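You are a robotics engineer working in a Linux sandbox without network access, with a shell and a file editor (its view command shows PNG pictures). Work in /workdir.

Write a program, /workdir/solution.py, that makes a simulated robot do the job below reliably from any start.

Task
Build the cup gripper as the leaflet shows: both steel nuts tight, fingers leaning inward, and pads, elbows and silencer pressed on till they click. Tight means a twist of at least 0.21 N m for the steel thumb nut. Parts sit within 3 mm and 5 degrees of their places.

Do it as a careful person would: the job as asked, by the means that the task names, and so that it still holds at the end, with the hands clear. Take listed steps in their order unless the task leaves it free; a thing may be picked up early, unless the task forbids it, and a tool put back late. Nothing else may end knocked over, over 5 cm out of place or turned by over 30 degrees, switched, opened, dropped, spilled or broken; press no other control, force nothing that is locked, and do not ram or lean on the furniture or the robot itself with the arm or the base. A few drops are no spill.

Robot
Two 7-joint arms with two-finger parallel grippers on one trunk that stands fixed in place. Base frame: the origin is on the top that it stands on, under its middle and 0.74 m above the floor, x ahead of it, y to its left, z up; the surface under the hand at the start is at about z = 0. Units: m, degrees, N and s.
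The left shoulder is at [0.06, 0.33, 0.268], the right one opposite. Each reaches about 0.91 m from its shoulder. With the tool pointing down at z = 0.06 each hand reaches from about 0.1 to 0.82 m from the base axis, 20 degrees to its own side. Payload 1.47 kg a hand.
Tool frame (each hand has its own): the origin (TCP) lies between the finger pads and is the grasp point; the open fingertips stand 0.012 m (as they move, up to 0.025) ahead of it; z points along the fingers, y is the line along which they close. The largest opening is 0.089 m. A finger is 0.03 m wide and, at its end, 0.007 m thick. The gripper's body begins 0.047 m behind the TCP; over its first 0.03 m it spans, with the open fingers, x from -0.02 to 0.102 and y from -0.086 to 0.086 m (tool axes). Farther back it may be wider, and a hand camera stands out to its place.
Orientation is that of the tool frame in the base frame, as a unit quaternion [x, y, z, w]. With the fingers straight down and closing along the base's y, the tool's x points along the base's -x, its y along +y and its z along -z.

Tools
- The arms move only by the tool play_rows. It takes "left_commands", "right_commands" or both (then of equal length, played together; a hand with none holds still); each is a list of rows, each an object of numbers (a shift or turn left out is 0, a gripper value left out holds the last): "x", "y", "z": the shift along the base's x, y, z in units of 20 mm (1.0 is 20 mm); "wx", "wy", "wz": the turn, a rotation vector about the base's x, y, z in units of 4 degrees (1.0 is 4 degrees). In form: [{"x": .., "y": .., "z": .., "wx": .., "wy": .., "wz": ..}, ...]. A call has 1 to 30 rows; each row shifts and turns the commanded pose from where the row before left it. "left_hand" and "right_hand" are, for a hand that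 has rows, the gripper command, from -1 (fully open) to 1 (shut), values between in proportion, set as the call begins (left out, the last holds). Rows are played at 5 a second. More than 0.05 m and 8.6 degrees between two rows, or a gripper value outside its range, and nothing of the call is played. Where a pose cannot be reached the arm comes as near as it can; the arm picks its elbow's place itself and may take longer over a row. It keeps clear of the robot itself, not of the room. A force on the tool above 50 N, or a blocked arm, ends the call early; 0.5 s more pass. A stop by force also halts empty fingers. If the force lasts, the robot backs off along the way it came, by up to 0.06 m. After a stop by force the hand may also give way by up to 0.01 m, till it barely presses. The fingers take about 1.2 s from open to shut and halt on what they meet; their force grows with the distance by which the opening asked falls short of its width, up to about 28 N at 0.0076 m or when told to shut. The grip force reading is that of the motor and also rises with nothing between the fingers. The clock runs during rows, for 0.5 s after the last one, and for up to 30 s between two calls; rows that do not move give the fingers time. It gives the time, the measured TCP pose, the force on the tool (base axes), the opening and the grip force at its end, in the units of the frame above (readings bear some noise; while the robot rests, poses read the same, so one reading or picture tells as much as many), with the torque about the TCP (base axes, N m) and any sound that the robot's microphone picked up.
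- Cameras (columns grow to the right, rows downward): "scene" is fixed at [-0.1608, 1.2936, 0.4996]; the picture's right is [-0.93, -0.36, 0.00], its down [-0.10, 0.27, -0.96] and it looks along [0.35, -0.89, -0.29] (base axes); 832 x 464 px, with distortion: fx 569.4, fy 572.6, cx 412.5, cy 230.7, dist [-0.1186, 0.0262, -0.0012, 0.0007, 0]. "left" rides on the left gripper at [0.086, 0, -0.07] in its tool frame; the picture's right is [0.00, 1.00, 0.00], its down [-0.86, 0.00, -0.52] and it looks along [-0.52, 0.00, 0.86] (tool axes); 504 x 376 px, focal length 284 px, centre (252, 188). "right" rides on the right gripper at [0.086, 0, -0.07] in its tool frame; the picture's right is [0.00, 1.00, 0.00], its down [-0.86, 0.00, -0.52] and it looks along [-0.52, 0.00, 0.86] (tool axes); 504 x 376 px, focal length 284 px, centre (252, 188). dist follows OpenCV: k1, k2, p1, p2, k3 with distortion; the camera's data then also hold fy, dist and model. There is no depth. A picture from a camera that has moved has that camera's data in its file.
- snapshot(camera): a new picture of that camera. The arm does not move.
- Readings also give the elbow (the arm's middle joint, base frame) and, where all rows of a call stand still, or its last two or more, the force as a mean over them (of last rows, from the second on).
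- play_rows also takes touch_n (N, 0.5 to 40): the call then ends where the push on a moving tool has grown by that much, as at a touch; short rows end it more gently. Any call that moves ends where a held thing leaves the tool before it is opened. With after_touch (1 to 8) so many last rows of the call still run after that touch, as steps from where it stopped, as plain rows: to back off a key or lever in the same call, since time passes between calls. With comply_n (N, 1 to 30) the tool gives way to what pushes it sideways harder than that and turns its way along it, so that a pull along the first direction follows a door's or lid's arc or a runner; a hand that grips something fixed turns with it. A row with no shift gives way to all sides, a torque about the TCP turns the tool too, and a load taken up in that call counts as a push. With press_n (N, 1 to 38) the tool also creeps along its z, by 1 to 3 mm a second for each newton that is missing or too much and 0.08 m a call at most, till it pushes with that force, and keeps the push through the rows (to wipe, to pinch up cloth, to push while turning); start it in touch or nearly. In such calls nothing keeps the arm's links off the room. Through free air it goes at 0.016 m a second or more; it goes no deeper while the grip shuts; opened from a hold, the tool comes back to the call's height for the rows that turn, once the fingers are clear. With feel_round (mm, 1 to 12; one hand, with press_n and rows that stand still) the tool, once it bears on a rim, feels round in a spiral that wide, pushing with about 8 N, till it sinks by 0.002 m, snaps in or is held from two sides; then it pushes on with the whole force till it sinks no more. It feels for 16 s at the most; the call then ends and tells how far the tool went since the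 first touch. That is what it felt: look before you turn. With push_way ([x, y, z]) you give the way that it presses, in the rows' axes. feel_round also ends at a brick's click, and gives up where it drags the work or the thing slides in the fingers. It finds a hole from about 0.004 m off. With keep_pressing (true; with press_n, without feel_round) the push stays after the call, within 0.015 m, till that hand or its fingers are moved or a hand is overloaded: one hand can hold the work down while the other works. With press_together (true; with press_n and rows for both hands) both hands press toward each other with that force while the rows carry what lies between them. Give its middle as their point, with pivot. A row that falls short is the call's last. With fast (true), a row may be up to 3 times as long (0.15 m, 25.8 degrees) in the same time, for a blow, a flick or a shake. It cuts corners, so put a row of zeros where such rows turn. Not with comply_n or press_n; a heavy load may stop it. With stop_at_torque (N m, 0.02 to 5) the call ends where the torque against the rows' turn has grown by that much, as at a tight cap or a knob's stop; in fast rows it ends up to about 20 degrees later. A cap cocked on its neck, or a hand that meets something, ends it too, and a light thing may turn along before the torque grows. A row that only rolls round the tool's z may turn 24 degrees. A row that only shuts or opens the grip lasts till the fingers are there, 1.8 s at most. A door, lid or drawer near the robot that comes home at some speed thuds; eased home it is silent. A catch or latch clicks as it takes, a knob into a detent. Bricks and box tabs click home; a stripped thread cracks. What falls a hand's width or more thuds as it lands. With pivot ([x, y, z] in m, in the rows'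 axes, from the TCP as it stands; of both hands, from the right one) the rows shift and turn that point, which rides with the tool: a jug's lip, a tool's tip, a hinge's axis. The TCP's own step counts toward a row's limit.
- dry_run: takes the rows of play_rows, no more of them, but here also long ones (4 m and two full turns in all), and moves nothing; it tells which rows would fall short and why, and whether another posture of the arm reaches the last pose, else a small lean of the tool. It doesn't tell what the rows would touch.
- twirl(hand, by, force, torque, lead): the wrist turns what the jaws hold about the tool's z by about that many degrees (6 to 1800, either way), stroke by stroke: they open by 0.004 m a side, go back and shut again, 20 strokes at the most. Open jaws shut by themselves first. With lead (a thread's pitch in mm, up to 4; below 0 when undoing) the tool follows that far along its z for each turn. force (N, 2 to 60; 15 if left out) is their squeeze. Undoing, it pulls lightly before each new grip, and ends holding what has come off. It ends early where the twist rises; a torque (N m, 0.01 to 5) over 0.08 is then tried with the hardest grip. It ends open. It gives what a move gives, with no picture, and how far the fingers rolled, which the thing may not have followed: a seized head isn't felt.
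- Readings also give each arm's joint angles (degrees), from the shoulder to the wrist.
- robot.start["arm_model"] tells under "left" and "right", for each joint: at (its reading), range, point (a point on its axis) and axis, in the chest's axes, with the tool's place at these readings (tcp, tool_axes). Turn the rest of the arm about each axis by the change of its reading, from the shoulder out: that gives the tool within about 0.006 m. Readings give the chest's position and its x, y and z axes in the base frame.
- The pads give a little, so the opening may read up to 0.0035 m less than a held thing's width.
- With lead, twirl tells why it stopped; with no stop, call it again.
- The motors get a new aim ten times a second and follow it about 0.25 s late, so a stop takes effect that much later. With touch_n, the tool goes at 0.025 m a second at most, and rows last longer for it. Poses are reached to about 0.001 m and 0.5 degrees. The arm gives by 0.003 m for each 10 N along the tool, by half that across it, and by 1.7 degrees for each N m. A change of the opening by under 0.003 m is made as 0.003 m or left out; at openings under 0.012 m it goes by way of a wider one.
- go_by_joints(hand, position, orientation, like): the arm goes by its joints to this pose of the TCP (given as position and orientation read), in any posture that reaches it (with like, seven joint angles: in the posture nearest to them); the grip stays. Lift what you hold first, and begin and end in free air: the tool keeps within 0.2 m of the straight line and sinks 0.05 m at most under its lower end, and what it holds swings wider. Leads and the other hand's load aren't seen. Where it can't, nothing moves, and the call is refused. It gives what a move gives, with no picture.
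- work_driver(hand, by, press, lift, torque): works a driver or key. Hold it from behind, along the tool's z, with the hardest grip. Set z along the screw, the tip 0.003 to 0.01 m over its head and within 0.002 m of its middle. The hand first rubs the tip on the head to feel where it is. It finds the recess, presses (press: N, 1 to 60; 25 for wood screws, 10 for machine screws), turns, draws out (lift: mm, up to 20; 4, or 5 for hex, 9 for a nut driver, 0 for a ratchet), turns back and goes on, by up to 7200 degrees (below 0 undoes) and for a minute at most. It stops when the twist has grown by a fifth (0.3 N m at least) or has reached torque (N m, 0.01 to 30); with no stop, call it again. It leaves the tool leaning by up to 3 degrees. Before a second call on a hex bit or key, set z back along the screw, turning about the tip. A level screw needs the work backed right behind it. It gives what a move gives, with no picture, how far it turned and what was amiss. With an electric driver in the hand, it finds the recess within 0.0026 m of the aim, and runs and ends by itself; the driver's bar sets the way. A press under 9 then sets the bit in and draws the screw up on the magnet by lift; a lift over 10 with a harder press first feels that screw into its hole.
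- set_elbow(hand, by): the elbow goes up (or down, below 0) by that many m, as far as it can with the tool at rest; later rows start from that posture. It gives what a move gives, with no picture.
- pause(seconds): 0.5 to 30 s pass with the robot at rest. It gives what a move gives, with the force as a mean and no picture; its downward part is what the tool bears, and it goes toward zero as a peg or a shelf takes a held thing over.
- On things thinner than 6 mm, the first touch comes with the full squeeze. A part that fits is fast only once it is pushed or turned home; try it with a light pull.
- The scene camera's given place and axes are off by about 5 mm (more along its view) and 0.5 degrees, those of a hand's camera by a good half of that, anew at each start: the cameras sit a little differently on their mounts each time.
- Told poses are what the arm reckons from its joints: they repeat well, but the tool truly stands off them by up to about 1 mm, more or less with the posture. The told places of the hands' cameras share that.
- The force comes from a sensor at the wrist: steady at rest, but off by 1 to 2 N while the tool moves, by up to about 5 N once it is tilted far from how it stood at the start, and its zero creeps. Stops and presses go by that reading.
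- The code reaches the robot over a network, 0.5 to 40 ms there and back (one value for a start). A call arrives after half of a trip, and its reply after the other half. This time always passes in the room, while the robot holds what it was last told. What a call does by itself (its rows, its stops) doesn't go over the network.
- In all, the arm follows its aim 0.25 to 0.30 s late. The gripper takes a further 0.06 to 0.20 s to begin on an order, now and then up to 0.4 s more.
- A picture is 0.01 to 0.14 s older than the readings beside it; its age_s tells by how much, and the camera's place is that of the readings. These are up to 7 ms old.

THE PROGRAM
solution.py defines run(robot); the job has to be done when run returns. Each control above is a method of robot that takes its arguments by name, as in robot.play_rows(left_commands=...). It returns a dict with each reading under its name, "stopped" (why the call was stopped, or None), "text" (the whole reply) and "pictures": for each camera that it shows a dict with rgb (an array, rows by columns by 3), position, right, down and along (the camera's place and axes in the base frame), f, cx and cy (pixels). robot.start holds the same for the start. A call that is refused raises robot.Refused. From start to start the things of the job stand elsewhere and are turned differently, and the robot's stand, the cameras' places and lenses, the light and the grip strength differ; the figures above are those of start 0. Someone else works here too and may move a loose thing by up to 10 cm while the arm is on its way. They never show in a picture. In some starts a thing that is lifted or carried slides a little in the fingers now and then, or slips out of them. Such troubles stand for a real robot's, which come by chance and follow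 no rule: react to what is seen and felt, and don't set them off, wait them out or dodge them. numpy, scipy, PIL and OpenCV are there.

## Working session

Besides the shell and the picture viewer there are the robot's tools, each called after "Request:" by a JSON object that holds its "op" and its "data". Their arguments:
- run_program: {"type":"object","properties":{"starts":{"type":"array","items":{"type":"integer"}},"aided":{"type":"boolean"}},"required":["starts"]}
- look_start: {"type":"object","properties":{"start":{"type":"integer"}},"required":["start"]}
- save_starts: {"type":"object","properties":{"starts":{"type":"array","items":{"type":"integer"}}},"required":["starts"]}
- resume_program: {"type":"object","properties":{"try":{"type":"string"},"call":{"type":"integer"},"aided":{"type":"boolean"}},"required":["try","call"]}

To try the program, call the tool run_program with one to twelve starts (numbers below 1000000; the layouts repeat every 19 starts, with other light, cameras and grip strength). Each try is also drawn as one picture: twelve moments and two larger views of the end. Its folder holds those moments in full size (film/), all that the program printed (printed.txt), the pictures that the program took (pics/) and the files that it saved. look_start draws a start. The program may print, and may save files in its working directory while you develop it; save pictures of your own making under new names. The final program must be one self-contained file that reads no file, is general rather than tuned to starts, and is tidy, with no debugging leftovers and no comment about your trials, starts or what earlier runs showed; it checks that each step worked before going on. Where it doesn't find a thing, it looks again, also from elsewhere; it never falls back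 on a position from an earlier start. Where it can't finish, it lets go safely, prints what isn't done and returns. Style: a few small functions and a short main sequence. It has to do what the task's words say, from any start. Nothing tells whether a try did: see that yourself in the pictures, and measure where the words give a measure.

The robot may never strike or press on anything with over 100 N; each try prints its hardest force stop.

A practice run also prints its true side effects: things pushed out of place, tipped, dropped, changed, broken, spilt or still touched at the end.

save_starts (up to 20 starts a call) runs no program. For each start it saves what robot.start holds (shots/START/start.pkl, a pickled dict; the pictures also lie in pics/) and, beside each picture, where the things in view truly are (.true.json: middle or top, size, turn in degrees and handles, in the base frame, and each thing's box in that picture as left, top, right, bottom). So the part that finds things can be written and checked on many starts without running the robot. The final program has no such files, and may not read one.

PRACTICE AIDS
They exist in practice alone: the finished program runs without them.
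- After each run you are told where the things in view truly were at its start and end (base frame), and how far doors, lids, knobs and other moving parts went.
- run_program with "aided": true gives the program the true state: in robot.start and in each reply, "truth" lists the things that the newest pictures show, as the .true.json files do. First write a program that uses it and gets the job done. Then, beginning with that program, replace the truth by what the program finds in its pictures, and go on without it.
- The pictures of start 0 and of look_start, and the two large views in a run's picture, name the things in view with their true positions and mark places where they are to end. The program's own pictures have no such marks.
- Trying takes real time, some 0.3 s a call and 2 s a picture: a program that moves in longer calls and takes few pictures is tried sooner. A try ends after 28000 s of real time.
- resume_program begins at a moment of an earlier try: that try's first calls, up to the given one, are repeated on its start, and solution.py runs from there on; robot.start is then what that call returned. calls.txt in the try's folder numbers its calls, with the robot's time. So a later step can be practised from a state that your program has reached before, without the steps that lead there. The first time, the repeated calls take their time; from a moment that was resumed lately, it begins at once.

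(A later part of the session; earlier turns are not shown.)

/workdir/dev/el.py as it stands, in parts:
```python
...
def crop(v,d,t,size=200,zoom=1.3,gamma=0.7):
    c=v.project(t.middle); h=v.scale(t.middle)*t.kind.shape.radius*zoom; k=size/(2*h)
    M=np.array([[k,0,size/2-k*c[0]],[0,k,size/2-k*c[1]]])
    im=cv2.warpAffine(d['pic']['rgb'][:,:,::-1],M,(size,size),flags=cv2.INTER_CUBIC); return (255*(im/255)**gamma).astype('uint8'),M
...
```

View /workdir/runs/045_start148/film.png

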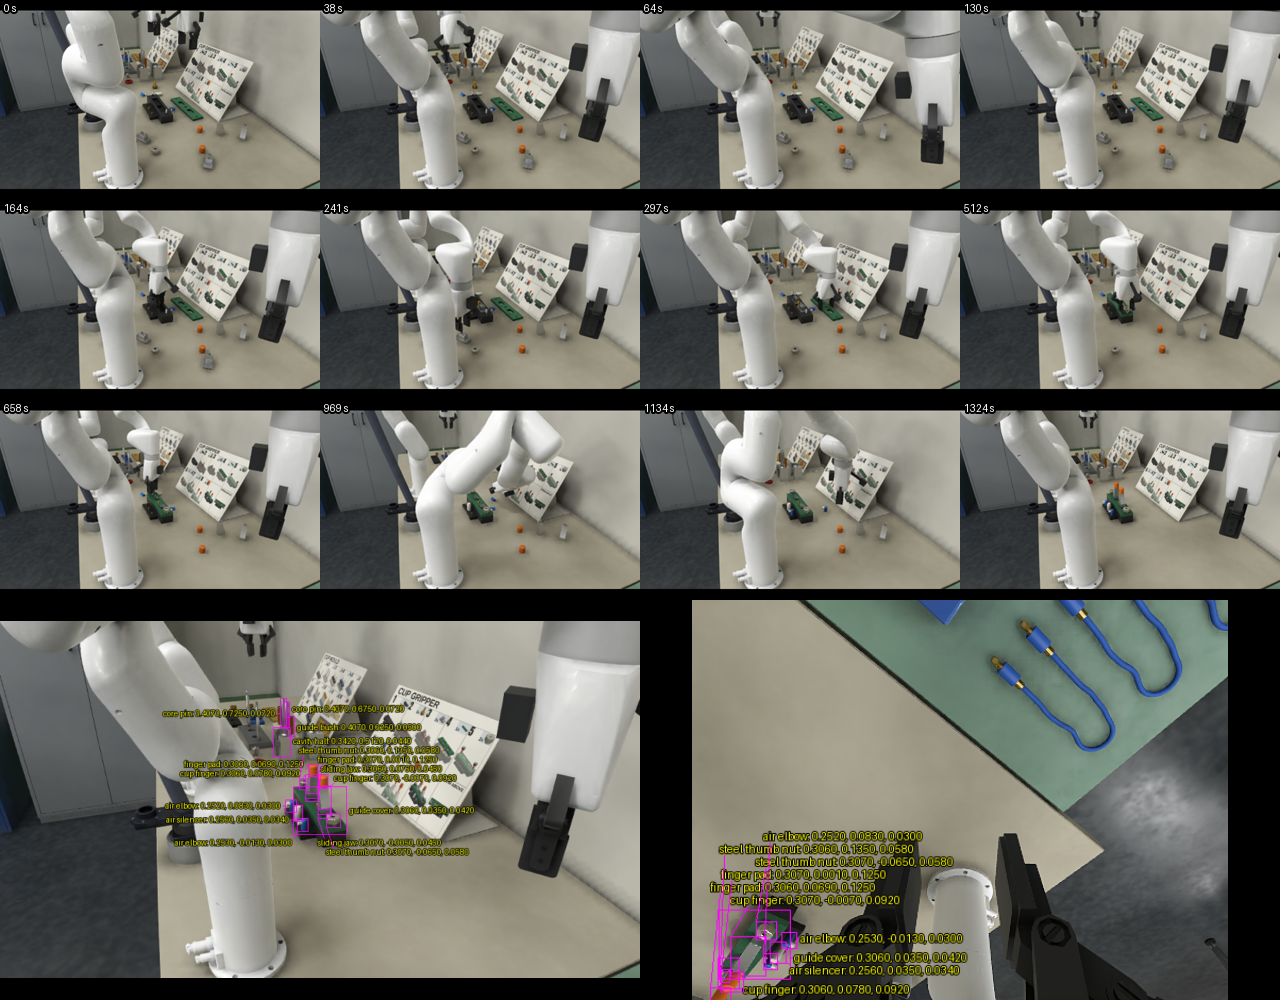

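```bash
cd /workdir && python - <<'EOF'
from PIL import Image
fs=['05_241s','06_297s','07_512s','11_1324s']
ims=[Image.open(f'runs/045_start148/film/{f}.png').convert('RGB') for f in fs]
print(ims[0].size)
w,h=ims[0].size
c=[im.crop((int(w*.40),int(h*.33),int(w*.60),int(h*.68))).resize((500,488),Image.LANCZOS) for im in ims]
o=Image.new('RGB',(2000,488))
for i,x in enumerate(c): o.paste(x,(500*i,0))
o.save('/tmp/p148.png')
EOF
cat src/a_geometry.py | sed -n 22,200p; cat src/c_vision.py
```

```text
(640, 400)

# ---------------------------------------------------------------- geometry

def unit(v):
    return v / (np.linalg.norm(v, axis=-1, keepdims=True) + 1e-12)


def frame(position=(0, 0, 0), turn=(0, 0, 0)):
    """A 4x4 pose from a position and a rotation vector in degrees."""
    pose = np.eye(4)
    pose[:3, :3] = cv2.Rodrigues(np.radians(np.array(turn, float)))[0]
    pose[:3, 3] = position
    return pose


def spin(degrees, axis=Z):
    return frame(turn=degrees * np.asarray(axis))


def shifted(pose, shift):
    return frame(shift) @ pose


def apply(pose, points):
    return np.asarray(points) @ pose[:3, :3].T + pose[:3, 3]


def turn_between(a, b):
    """The rotation vector (degrees, base axes) that takes pose a to pose b."""
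    return Rotation.from_matrix(b[:3, :3] @ a[:3, :3].T).as_rotvec(degrees=True)


def apart(a, b):
    """The level distance between two poses."""
    return np.linalg.norm((a - b)[:2, 3])


def close(a, b):
    """Whether two poses stand over the same spot, turned much alike."""
    return np.linalg.norm(a - b) < 0.4 and apart(a, b) < 0.03


def heading(v):
    return np.degrees(np.arctan2(v[1], v[0]))


def wrap(degrees):
    return (degrees + 180) % 360 - 180


inv = np.linalg.inv
DOWN = spin(180, Y)


def spokes_round(axis, count):
    angle = 2 * np.pi * np.arange(count)[:, None] / count
    first = unit(np.cross(Y, axis))
    return np.cos(angle) * first + np.sin(angle) * np.cross(axis, first)


class Shape:
    """A union of convex solids with the edges that show in pictures; drawn in mm, kept in m."""

    def __init__(self, step=2.0):
        self.step = step
        self.hulls = []
        self.solids = []                  # half spaces, one array per solid
        self.edges = np.zeros((0, 6))     # point, tangent
        self.rings = np.zeros((0, 8))     # centre, axis, radius, slope of round faces

    def solid(self, points):
        self.hulls.append(ConvexHull(np.asarray(points, float) * MM))
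        self.solids.append(np.unique(self.hulls[-1].equations.round(7), axis=0))
        return self

    def shares(self, length):
        count = max(1, round(length / self.step))
        return (np.arange(count)[:, None] + 0.5) / count

    def line(self, *points):
        for a, b in itertools.pairwise(np.array(points, float)):
            along = a + self.shares(np.linalg.norm(b - a)) * (b - a)
            self.edges = np.r_[self.edges, np.c_[along * MM, np.tile(unit(b - a), (len(along), 1))]]
        return self

    def rectangle(self, xs, ys, z):
        return self.line(*[(xs[i], ys[j], z) for i, j in ((0, 0), (1, 0), (1, 1), (0, 1), (0, 0))])

    def prism(self, outline, ys):
        """An outline in x and z, drawn out along y."""
        near, far = ([(x, y, z) for x, z in outline] for y in ys)
        for a, b in zip(near, far):
            self.line(a, b)
        return self.line(*near, near[0]).line(*far, far[0]).solid(near + far)

    def box(self, xs, ys, zs):
        return self.prism([(xs[0], zs[0]), (xs[1], zs[0]), (xs[1], zs[1]), (xs[0], zs[1])], ys)

    def circle(self, centre, radius, axis=Z):
        spokes = spokes_round(axis, max(8, round(2 * np.pi * radius / self.step)))
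        self.edges = np.r_[self.edges, np.c_[(centre + radius * spokes) * MM, np.cross(axis, spokes)]]
        return self

    def turned(self, profile, rims=(), foot=(0, 0, 0), axis=Z):
        """A round body from (radius, height) pairs; rims lists those that are sharp edges."""
        for (r0, h0), (r1, h1) in itertools.pairwise(profile):
            if h1 > h0:
                self.solid(np.concatenate([foot + h * axis + r * spokes_round(axis, 16)
                                           for r, h in ((r0, h0), (r1, h1))]))
                for t in self.shares(np.hypot(r1 - r0, h1 - h0))[:, 0]:
                    centre, radius = foot + (h0 + t * (h1 - h0)) * axis, r0 + t * (r1 - r0)
                    self.rings = np.r_[self.rings, [[*centre * MM, *axis, radius * MM, (r1 - r0) / (h1 - h0)]]]
        for radius, height in (profile[i] for i in rims):
            self.circle(foot + height * axis, radius, axis)
        return self

    @cached_property
    def corners(self):
        return np.concatenate([hull.points for hull in self.hulls])

    @cached_property
    def middle(self):
        return (self.corners.min(0) + self.corners.max(0)) / 2

    @cached_property
    def radius(self):
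        return np.linalg.norm(self.corners - self.middle, axis=1).max()

    @cached_property
    def cloud(self):
        """Points all over the surface, about 6 mm apart."""
        found = []
        for a, b, c in np.concatenate([hull.points[hull.simplices] for hull in self.hulls]):
            count = int(np.linalg.norm([a - b, b - c, c - a], axis=1).max() / (6 * MM)) + 1
            i, j = np.array(np.tril_indices(count + 1))[..., None] / count
            found.append(a + i * (b - a) + j * (c - b))
        found = np.concatenate([self.corners, *found])
        return found[np.unique((found / (5 * MM)).round(), axis=0, return_index=True)[1]]

    def contour(self, eye):
        """Points and tangents of the edges and outlines that can be seen from eye."""
        centre, axis, radius, slope = np.split(self.rings, [3, 6, 7], axis=1)
        height = ((eye - centre) * axis).sum(1, keepdims=True)
        side = eye - centre - height * axis
        cos = (radius + slope * height) / (np.linalg.norm(side, axis=1, keepdims=True) + 1e-9)
        found = [self.edges]
        for sin in np.sqrt(np.maximum(1 - cos ** 2, 0)) * np.array([1, -1])[:, None, None]:
            spoke = cos * unit(side) + sin * np.cross(axis, unit(side))
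            found.append(np.c_[centre + radius * spoke, unit(axis + slope * spoke)][abs(cos[:, 0]) < 0.97])
        found = np.concatenate(found)
        found = found[self.entry(eye, found[:, :3], -0.25 * MM) == 1]
        return found[:, :3], found[:, 3:]

    def entry(self, starts, ends, grow=0.0):
        """The share of each line from start to end that lies before the shape; 1 where it is not met."""
        first = np.ones(len(ends))
        for planes in self.solids:
            rate = (ends - starts) @ planes[:, :3].T + 1e-12
            cut = (grow - starts @ planes[:, :3].T - planes[:, 3]) / rate
            enter, leave = np.where(rate < 0, cut, 0).max(1), np.where(rate > 0, cut, 1).min(1)
            first = np.where(enter < np.minimum(leave, first), enter, first)
        return first


# ---------------------------------------------------------------- seeing

BENCH_POINTS = np.mgrid[0:0.5:0.008, -0.9:0.9:0.008, :1].reshape(3, -1).T
BENCH_COLOUR = -0.6, 0.2, 0.02
BINS = 8                   # directions of edges
FINE = 16384               # slopes are kept as whole numbers of 1 / FINE, and ridges as hundredths, to save memory


@dataclass(eq=False)
class Thing:
    kind: Kind
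    pose: np.ndarray
    score: float = 0.0
    stray: bool = False    # whether it lies on or against something after a fall
    stops: tuple = ()      # where it has been set down on its way
    drawn: tuple = None    # its heights over the bench, kept while it stays

    @property
    def middle(self):
        return apply(self.pose, self.kind.shape.middle)


def of_kind(things, kind):
    return [thing for thing in things if thing.kind is kind]


def blur(image, sigma):
    return cv2.GaussianBlur(image.astype('float32'), (0, 0), sigma)


def disc(radius):
    return cv2.getStructuringElement(cv2.MORPH_ELLIPSE, (2 * radius + 1,) * 2)


class View:
    """A picture of a hand camera, prepared for matching outlines."""

    def __init__(self, arm, picture):
        self.arm, self.tool, self.gap = arm, arm.pose, round(arm.opening / MM)
        self.focal, self.centre = picture['f'], np.array([picture['cx'], picture['cy']]) - 0.5
        self.picture, self.size, self.spreads = picture, np.array(picture['rgb'].shape[1::-1]), {}

    @property
    def rgb(self):
        return blur(self.picture['rgb'], 0.7) / 255

    @property
    def camera(self):
        return self.tool @ self.arm.mount

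    def pixels(self, local):
        return local[..., :2] / np.maximum(local[..., 2:], 0.01) * self.focal + self.centre

    def project(self, points):
        return self.pixels(apply(inv(self.camera), points))

    def scale(self, point):
        return self.focal / max(np.linalg.norm(point - self.camera[:3, 3]), 0.05)

    def at(self, image, points):
        """The image's values where the points show; at its border for points beyond."""
        u, v = np.moveaxis(np.clip(self.project(points) + 0.5, 0, self.size - 1).astype(int), -1, 0)
        return image[v, u]

    def shows(self, points):
        return self.at(self.free, points) > 0

    @cached_property
    def free(self):
        """1 where the picture is neither covered by the hand nor near its border."""
        free = np.zeros(self.size[::-1], 'uint8')
        free[3:-3, 3:-3] = 1
        for hull in hand_shape(self.gap).hulls[:7]:
            self.fill(free, apply(self.tool, hull.points), 0)
        return cv2.erode(free, disc(3))

    def fill(self, mask, corners, value):
        if (apply(inv(self.camera), corners)[:, 2] > 0).any():
            cv2.fillConvexPoly(mask, cv2.convexHull(self.project(corners).round().astype('int32')), value)

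    def covered(self, things):
        """Which pixels show one of the things, or lie close beside one."""
        mask = np.zeros_like(self.free)
        for thing in things:
            for hull in thing.kind.shape.hulls:
                self.fill(mask, apply(thing.pose, hull.points), 1)
        return cv2.dilate(mask, disc(9)) > 0

    @cached_property
    def colour(self):
        """Log brightness, redness and greenness of each pixel beside those of the bench."""
        colour = np.log(self.rgb + 0.02) @ np.array([[1 / 3, 1 / 3, 1 / 3], [1, 0, -1], [-0.5, 1, -0.5]]).T
        samples = np.r_[self.at(colour, BENCH_POINTS)[self.shows(BENCH_POINTS)], [BENCH_COLOUR]]
        bench = np.median(samples, axis=0)
        for scale in (2, 1, 1):
            weight = np.exp(-(((samples - bench) / (0.3, 0.05, 0.03) / scale) ** 2).sum(1)) + 1e-12
            bench = weight @ samples / weight.sum()
        return (colour - bench).astype('float16')

    @cached_property
    def slopes(self):
        mix = np.array([[1, 1, 1], [4.5, 0, -4.5], [-2.25, 4.5, -2.25]], 'float32') / 3
        rgb = self.rgb
        channels = np.sqrt(rgb * 0.65 / np.quantile(rgb[::4, ::4], 0.8).item()) @ mix.T
        return [cv2.Sobel(channels, cv2.CV_32F, *order, scale=FINE / 8).round().astype('int16') for order in ((1, 0), (0, 1))]

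    def outline(self, thing, others=()):
        """The thing's contour where the others do not hide it: points, their pixels and normals there."""
        points, tangents = thing.kind.shape.contour(apply(inv(thing.pose), self.camera[:3, 3]))
        seen = ~hidden(self.camera[:3, 3], apply(thing.pose, points), set(others) - {thing})
        points, tangents = points[seen], tangents[seen]
        points, ahead = apply(thing.pose, points), apply(thing.pose, points + 0.1 * MM * tangents)
        pixels = self.project(points)
        along = (self.project(ahead) - pixels) / (0.1 * MM) * thing.kind.shape.step * MM
        return points, pixels, along[:, ::-1] * (-1, 1)

    def without(self, things):
        """The same view, blind to the edges that the things account for."""
        view = copy(self)
        view.free, view.spreads = self.free.copy(), {}
        for thing in things:
            _, pixels, normals = self.outline(thing, things)
            along = normals[:, ::-1] * (0.5, -0.5)
            cv2.polylines(view.free, np.int32(np.stack([pixels - along, pixels + along], 1) + 0.5), False, 0, 3)
        view.ridges = [ridge * view.free for ridge in self.ridges]
        return view

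    def edge_offsets(self, pixels, normals, reach):
        """How far along each normal the picture has an edge, and how far to trust it."""
        steps = np.arange(-reach - 1, reach + 1.1, 0.5)
        probes = np.float32(pixels[:, None] + steps[:, None] * normals[:, None])
        gx, gy = (cv2.remap(slope, probes, None, cv2.INTER_CUBIC) / FINE for slope in self.slopes)
        nx, ny = normals.T[..., None, None]
        across, along = np.linalg.norm(gx * nx + gy * ny, axis=2), np.linalg.norm(gx * ny - gy * nx, axis=2)
        before, here, after = across[:, :-2], across[:, 1:-1], across[:, 2:]
        peak = (here > before) & (here >= after) & (here > 1.5 * along[:, 1:-1])
        best = np.arange(len(pixels)), (peak * here ** 0.3 * np.exp(-(steps[1:-1] / reach) ** 2)).argmax(1)
        before, here, after, peak = before[best], here[best], after[best], peak[best]
        offset = peak * (steps[1:-1][best[1]] + (before - after) / (4 * (before - 2 * here + after) - 1e-9))
        return offset, peak * here ** 2 / (here ** 2 + 0.007 ** 2) / (1 + (2 * offset / reach) ** 2) ** 2

    def match(self, thing, shifts, step, others=()):
        """The length of the thing's outline that the picture bears out, for each of its shifts."""
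        points, _, normals = self.outline(thing, others)
        local = apply(inv(self.camera), points)
        scale = self.scale(thing.middle)
        pixels = self.pixels((local[:, None] + shifts @ self.camera[:3, :3]).astype('float32'))
        u, v = (np.clip(pixels[..., i] + 0.5, 0, self.size[i] - 1).astype('int32') for i in (0, 1))
        bins = (np.arctan2(normals[:, 1], normals[:, 0]) / np.pi * BINS).round().astype('int32') % BINS
        found = self.evidence(int(np.clip(0.5 * step * scale, 1, 8)))[bins[:, None], v, u]
        return np.linalg.norm(normals, axis=1) / (100 * scale) @ found

    @cached_property
    def ridges(self):
        """For each direction, how clearly an edge runs through each pixel, from 0 to 100."""
        gx, gy = np.float32(self.slopes) / FINE
        cos, sin = (gx * gx - gy * gy).sum(2), (2 * gx * gy).sum(2)
        strength = np.hypot(cos, sin) ** 0.5
        strength = np.maximum(strength - blur(strength, 2), 0) ** 2
        clear, angle = strength / (strength + 0.005 ** 2) * self.free, np.arctan2(sin, cos) / 2
        return [np.uint8(100 * clear * np.cos(angle - k * np.pi / BINS) ** 16 + 0.5) for k in range(BINS)]

    def evidence(self, spread):
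        """The ridges, spread by some pixels, less what any outline would find nearby."""
        if spread not in self.spreads:
            wide = np.array([cv2.dilate(ridge, disc(spread)) for ridge in self.ridges])
            chance = np.uint8(cv2.blur(wide.mean(0), (41, 41)) + 15.5)
            self.spreads[spread] = np.int8(wide * self.free) - np.int8(chance * self.free)
        return self.spreads[spread]


def moved(pose, twist, pivot):
    """The pose after a small shift (mm) and turn (degrees) about the pivot, both in the base axes."""
    return frame(pivot + twist[:3] * MM, twist[3:]) @ shifted(pose, -pivot)


ON_BENCH = (10, 10, 0.7, 0.2, 0.2, 10)     # how far a pose may be off: mm along and degrees about x, y, z
< truncated lines 343-384 >
...:
                key.tool = moved(key.tool, change[slot], key.tool[:3, 3])
            else:
                key.mount = moved(key.mount, change[slot], np.zeros(3))
    for view, tool in zip(views, told):
        view.tool = tool


def hidden(eye, points, things):
    """Which points lie behind one of the things."""
    behind, rays = np.zeros(len(points), bool), unit(points - eye)
    for thing in things:
        if len(rays) and np.linalg.norm(np.cross(rays, thing.middle - eye), axis=1).min() < thing.kind.shape.radius:
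            back = inv(thing.pose)
            behind |= thing.kind.shape.entry(apply(back, eye), apply(back, points), -0.4 * MM) < 1
    return behind


def clear_share(thing, others):
    """The share of the thing that does not lie within the others."""
    points, clear = apply(thing.pose, thing.kind.shape.cloud), True
    for other in others:
        if np.linalg.norm(other.middle - thing.middle) < other.kind.shape.radius + thing.kind.shape.radius:
            local = apply(inv(other.pose), points)
            clear &= other.kind.shape.entry(local, local + MM * Z, -3 * MM) > 0
    return np.mean(clear)


def lattice(*spans, step):
    return np.stack(np.meshgrid(*(np.arange(-span, span + step / 2, step) for span in spans)), -1).reshape(-1, 3)


def aim_at_fingers(views):
    """Shifts the camera mount of the views' arm so that its own fingers show where they are."""
    view = View(views[0].arm, dict(views[0].picture, rgb=np.median([each.picture['rgb'] for each in views], axis=0)))
    view.free = np.ones_like(view.free)
    fingers = Thing(Kind('fingers', finger_outline(view.gap), 1, STEEL, 360), view.tool)
    shifts = lattice(0.01, 0.01, 0.01, step=MM)
    fingers.pose = shifted(fingers.pose, shifts[view.match(fingers, shifts, MM).argmax()])
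    refine({fingers: (5, 5, 5, 0.01, 0.01, 0.01)}, [view])
    view.arm.mount = inv(fingers.pose) @ view.camera


def aim_outlet(elbow, view):
    """Turns the elbow about its axis to where the picture is steepest across the outline of its pale outlet."""
    def steepness(yaw):
        points, pixels, normals = view.outline(Thing(ELBOW, elbow.pose @ spin(yaw)))
        keep = view.shows(points) & (apply(inv(elbow.pose @ spin(yaw)), points)[:, 0] > 7.8 * MM)
        gx, gy = (cv2.remap(slope, np.float32(pixels[:, None]), None, cv2.INTER_CUBIC)[:, 0] for slope in view.slopes)
        across = np.linalg.norm(gx * normals[:, :1] + gy * normals[:, 1:], axis=1)
        return (1 + across @ keep) / (1 + np.linalg.norm(normals, axis=1) @ keep) * (1 - (yaw / 40) ** 2)
    elbow.pose = elbow.pose @ spin(max(np.arange(-15, 15, 0.5), key=steepness))


def search(kind, downs, spot, span, views):
    """The best fit of a thing of that kind at rest on the bench within span of the spot."""
    step = np.clip(kind.shape.radius / 24, 2.5 * MM, 10 * MM)
    turn, shifts, tries = np.degrees(1.5 * step / kind.shape.radius), lattice(span, span, 0, step=step), []
    for down in downs:
        sweep = kind.sweep or (360 if any(down[:2]) else 1)
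        for yaw in np.arange(-sweep / 2, sweep / 2, turn):
            thing = Thing(kind, frame((*spot[:2], 0), yaw * Z) @ kind.rest(down))
            matches = sum(view.match(thing, shifts, step) for view in views)
            tries.append(Thing(kind, shifted(thing.pose, shifts[matches.argmax()]), matches.max()))
    finalists = []
    for thing in sorted(tries, key=lambda thing: -thing.score):
        if len(finalists) < 4 and all(np.linalg.norm(turn_between(thing.pose, other.pose)) > 2.5 * turn
                                      for other in finalists):
            finalists.append(thing)
    for thing in finalists:
        scale = max(view.scale(thing.middle) for view in views)
        refine({thing: ON_BENCH}, views, np.geomspace(max(1.5 * step * scale, 3), 1.5, 5))
    return max(finalists, key=lambda thing: support(thing, views))


def search_askew(kind, spot, views, others):
    """The best fit of a thing of that kind in any attitude near the spot, by ever finer trials round the best."""
    shape, chance = kind.shape, np.random.default_rng(0)
    turns = [spin(yaw) @ kind.rest(down) for down in kind.downs + kind.tumbles for yaw in range(0, 360, 15)]
    turns += [frame(turn=turn) for turn in Rotation.random(400 if kind.sweep else 100, chance).as_rotvec(degrees=True)]
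    tries = [Thing(kind, shifted(turn, spot - apply(turn, shape.middle)), stray=True) for turn in turns]
    for step, span, wobble, keep in (shape.radius / 8, 5, 10, 16), (shape.radius / 13, 2, 6, 10), (shape.radius / 20, 2, 4, 6):
        for thing in tries:
            shifts = lattice(span * step, span * step, min(span, 4) * step, step=step)
            shifts[:, 2] += max(0, -apply(thing.pose, shape.corners)[:, 2].min() - shifts[:, 2].min() - step / 2)
            matches = sum(view.match(thing, shifts, step, others) for view in views)
            thing.pose = shifted(thing.pose, shifts[matches.argmax()])
            thing.score = matches.max() * clear_share(thing, others)
        best = sorted(tries, key=lambda thing: -thing.score)[:keep]
        tries = best + [Thing(kind, moved(thing.pose, np.r_[0, 0, 0, turn], thing.middle), stray=True)
                        for thing in best for turn in chance.normal(0, wobble, (12, 3))]
    for thing in best:
        refine({thing: ANYHOW}, views, (3, 3, 2, 2, 1.5, 1.5), others)
    return max(best, key=lambda thing: support(thing, views, others) * clear_share(thing, others))


def support(thing, views, others=()):
    """The length of the thing's outline that the pictures bear out, less what chance would give."""
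    return sum(view.match(thing, np.zeros((1, 3)), 0, others)[0] for view in views)


def credit(thing, views, shade=0):
    """How well the pictures bear the thing out in outline and colour: 0.25 or more where it is there."""
    shape = thing.kind.shape
    points = apply(thing.pose, 0.7 * shape.cloud + 0.3 * shape.middle)
    colours = np.concatenate([view.at(view.colour, points)[view.shows(points)] for view in views], dtype=float)
    if len(colours) < len(points) / 2:
        return 0
    colours[:, 0] = np.minimum(colours[:, 0] + shade, thing.kind.colour[0])     # glare may make it any brighter
    return thing.score * min(1, 2 * np.quantile(thing.kind.likeness(colours), 0.7))


def best_views(views, spot, count=5):
    """Those of the views that show the spot from nearest."""
    around = spot + lattice(0.02, 0.02, 0, step=0.02)
    showing = [view for view in views if view.shows(around).mean() > 0.6]
    return sorted(showing, key=lambda view: -view.scale(spot))[:count]


# ---------------------------------------------------------------- the bench from above

CELL = 2 * MM
CELLS = np.moveaxis(np.mgrid[-100:426, -500:500, :1], 0, -1)[:, :, 0] * CELL
COARSE = CELLS[::2, ::2]


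def cell_of(points):
    index = ((points[..., :2] - CELLS[0, 0, :2]) / CELL + 0.5).astype(int)
    return np.clip(index[..., 0], 0, CELLS.shape[0] - 1), np.clip(index[..., 1], 0, CELLS.shape[1] - 1)


def heights(things):
    """How high the things stand over each cell."""
    tops = np.zeros(CELLS.shape[:2], 'float32')
    for thing in things:
        if thing.drawn is None or not np.array_equal(thing.drawn[0], thing.pose):
            i, j = cell_of(apply(thing.pose, thing.kind.shape.corners))
            patch = np.s_[i.min():i.max() + 1, j.min():j.max() + 1]
            floor, back = CELLS[patch].reshape(-1, 3), inv(thing.pose)
            top = 1 - thing.kind.shape.entry(apply(back, floor + Z), apply(back, floor))
            thing.drawn = thing.pose, patch, top.reshape(tops[patch].shape)
        _, patch, top = thing.drawn
        tops[patch] = np.maximum(tops[patch], top)
    return tops


def agreed(views, images, points, share):
    """For each point, the value that this share of the pictures showing it stay under; 0 if under two do."""
    stack = np.float32([np.where(view.shows(points), view.at(image, points), np.inf) for view, image in zip(views, images)])
    count = np.isfinite(stack).sum(0)
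    rank = ((count - 0.5) * share).astype(int)
    return np.where(count >= 2, np.take_along_axis(np.sort(stack, axis=0), rank[None], 0)[0], 0)


def colours_at(views, points):
    return np.dstack([agreed(views, [view.colour[..., i] for view in views], points, 0.5) for i in range(3)])


def peaks(level, kind, known):
    """The coarse cells where a thing of that kind may be, the likeliest first; it lies not far from the housing."""
    for housing in of_kind(known, HOUSING):
        level = level * np.exp(-(np.linalg.norm(COARSE - housing.middle, axis=2) / 0.55) ** 4)
    tops = (level == cv2.dilate(level, disc(round(kind.shape.radius / (4 * CELL)) + 4))) & (level > 0.03)
    return tuple(np.argwhere(tops)[np.argsort(-level[tops])].T)


class Plan:
    """What a set of pictures shows on the bench: where it is not bare, and in which colours."""

    def __init__(self, views):
        self.views, self.edges = views, [np.float16(blur(np.max(view.ridges, 0), 4) / 100) for view in views]
        self.busy = np.minimum(agreed(views, self.edges, COARSE + 0.012 * Z, 0.3) / 0.1, 1) ** 2
        self.colour = colours_at(views, COARSE + 0.012 * Z)

    def unexplained(self, known, margin):
        return self.busy * (cv2.dilate(heights(known), disc(round(margin / CELL)))[::2, ::2] == 0)

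    def spots(self, kind, known):
        """Where a thing of that kind may stand free: in a patch of its size and colour."""
        alike, size = self.unexplained(known, 0.012) * kind.likeness(self.colour), kind.shape.radius / (2 * CELL)
        if kind.shape.radius > 0.1:
            level = blur(kind.likeness(self.colour) * cv2.dilate(self.unexplained(known, 0.012), disc(8)), size / 3)
        else:
            _, labels, stats, _ = cv2.connectedComponentsWithStats((alike > 0.15).astype('uint8'))
            area = cv2.dilate(np.where(labels, stats[labels, cv2.CC_STAT_AREA], 0).astype('float32'), disc(4))
            level = blur(alike, 3) / (1 + (area / (12 * size ** 2)) ** 2)
        return COARSE[peaks(level, kind, known)] + 0.012 * Z

    def stray_spots(self, kind, known, blind, fringe):
        """Where it may have fallen, also onto the known things: where the views that are blind to those show edges."""
        points = COARSE + (cv2.morphologyEx(heights(known), cv2.MORPH_OPEN, disc(4))[::2, ::2, None] + 0.012) * Z
        edges = [blur(np.max(view.ridges, 0), 4) / 100 / np.maximum(blur(view.free, 4), 0.3) for view in blind]
        alike = np.minimum(agreed(self.views, edges, points, 0.3) / 0.15, 1) ** 2 * kind.likeness(colours_at(self.views, points))
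        alike *= cv2.dilate(heights(of_kind(known, LEAFLET) + of_kind(known, STAND)), disc(8))[::2, ::2] == 0
        alike[fringe[::2, ::2] > 0] *= 0.3
        return points[peaks(blur(alike, kind.shape.radius / (5 * CELL)), kind, known)]

    def clutter(self, known):
        """How high the things stand that are not known."""
        edges = [np.where(view.covered(known), np.inf, image) for view, image in zip(self.views, self.edges)]
        alive = (self.unexplained(known, 0.02) > 0.5) & (agreed(self.views, edges, COARSE + 0.012 * Z, 0.3) > 0.07)
        alive = cv2.morphologyEx(alive.astype('uint8'), cv2.MORPH_OPEN, disc(2)) > 0
        tops = np.zeros(alive.shape, 'float32')
        for z in (0.03, 0.05, 0.075, 0.1, 0.13, 0.17, 0.28):
            tops[alive] = z
            near = cv2.dilate(alive.astype('uint8'), disc(1)) > 0
            alive[near] = agreed(self.views, edges, COARSE[near] + z * Z, 0.2) > 0.07
        tops = cv2.morphologyEx(tops, cv2.MORPH_CLOSE, disc(5))
        return np.kron(tops, np.ones((2, 2), 'float32'))


def discover(kinds, plan, known):
    """Adds to the known things the missing ones of these kinds, which look much alike and stand as laid out."""
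    for spot in plan.spots(kinds[0], known)[:2 * sum(kind.count for kind in kinds) + 3]:
        missing = [kind for kind in kinds if len(of_kind(known, kind)) < kind.count]
        views = best_views(plan.views, spot)
        if missing and len(views) > 1 and not cv2.dilate(heights(known), disc(4))[cell_of(spot)]:
            span = max(0.0225, 0.4 * kinds[0].shape.radius)
            best = max((search(kind, kind.downs, spot, span, views) for kind in missing), key=lambda fit: support(fit, views))
            if credit(best, views) > 0.28 and all(np.linalg.norm(best.middle - thing.middle) > 0.015 for thing in known):
                known.append(best)


def stray_fits(kind, plan, known, fringe, seats):
    """Fits of a part that has gone missing, with their views: in its seats, at rest on the bench, or lying anyhow."""
    blind, perches = {view: view.without(known) for view in plan.views}, []
    for seat in seats:
        thing = Thing(kind, seat)
        perches.append(thing.middle + 0.012 * Z)
        if views := [blind[view] for view in best_views(plan.views, thing.middle, 6)]:
            refine({thing: NEAR_SEAT}, views, others=known)
            yield thing, views
    for spot in [*plan.stray_spots(kind, known, blind.values(), fringe)[:4], *perches]:
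        if len(views := [blind[view] for view in best_views(plan.views, spot, 6)]) > 2:
            yield search(kind, kind.downs + kind.tumbles, spot, max(0.03, 0.4 * kind.shape.radius), views), views
            yield search_askew(kind, spot, views, known), views


def recover(kind, plan, known, fringe, seats):
    """The best fit of a missing part, in a list that is empty if none is good; a clear one ends the search."""
    found, least = [], 6.5
    for fit, views in stray_fits(kind, plan, known, fringe, seats):
        trust, worth = credit(fit, views), support(fit, views, known) / kind.shape.radius / (1.15 if fit.stray else 1)
        if trust > 0.28 and worth > least:
            found, least = [fit], worth
            if trust > 0.42 and worth > 12:
                break
    return found


def discover_leaflets(views):
    """The leaflets that stand along the back of the bench, facing the robot."""
    fits, found = [], []
    for spot in np.array([0.6, 0, 0.1]) + np.outer((-0.45, 0, 0.45), Y):
        near = [view for view in views if view.scale(spot) > 450]
        fits += [search(LEAFLET, LEAFLET.downs, spot, 0.24, near)] if near else []
    for fit in sorted(fits, key=lambda fit: -fit.score):
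        if credit(fit, views) > 0.6 and all(np.linalg.norm(fit.middle - other.middle) > 0.35 for other in found):
            found.append(fit)
    return found


def discover_wall(views, things):
    """How far ahead the bench ends at the wall; where that does not show, how far the things on it reach."""
    known = max((apply(thing.pose, thing.kind.shape.corners)[:, 0].max() for thing in things))
    shifts = np.outer(np.arange(0, 0.4, 0.004), X)
    matches = sum(view.match(Thing(BENCH_EDGE, frame(known * X)), shifts, 0.004) for view in views)
    return known + shifts[matches.argmax(), 0] * (matches.max() > 0.15)
```

View /tmp/p148.png

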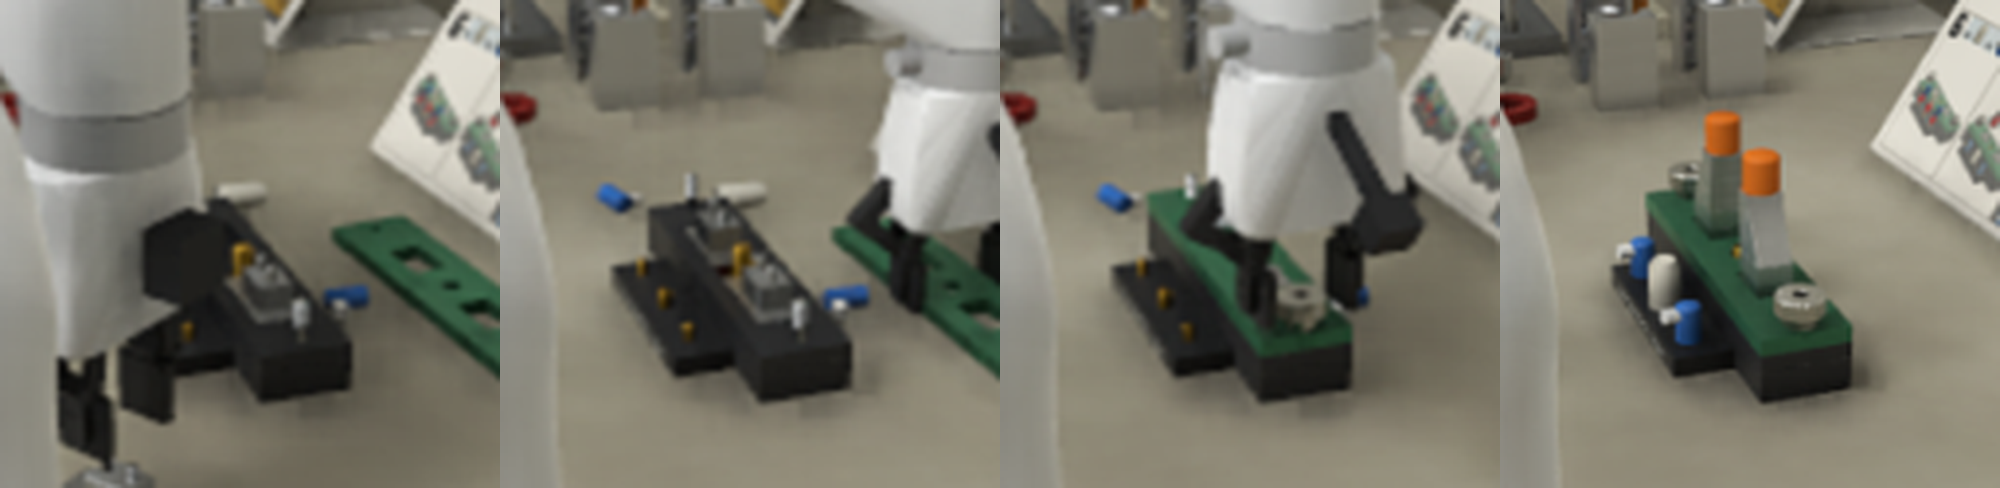

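```bash
cd /workdir && sed -i 's/near the spot, by ever finer trials round the best\./near the spot, sought from coarse to fine./' src/c_vision.py && ./build.sh && diff -r src /tmp/src_045; rm -rf /tmp/src_final; cp -r src /tmp/src_final; md5sum solution.py; df -h /workdir | tail -1
```

```text
1757 solution.py
diff -r src/c_vision.py /tmp/src_045/c_vision.py
297c297
<     """The best fit of a thing of that kind in any attitude near the spot, sought from coarse to fine."""
---
>     """The best fit of a thing of that kind in any attitude near the spot, by ever finer trials round the best."""
810ed6326a282148a960410f1c60eb95  solution.py
/dev/vda        252G   19G   63G  23% /
```

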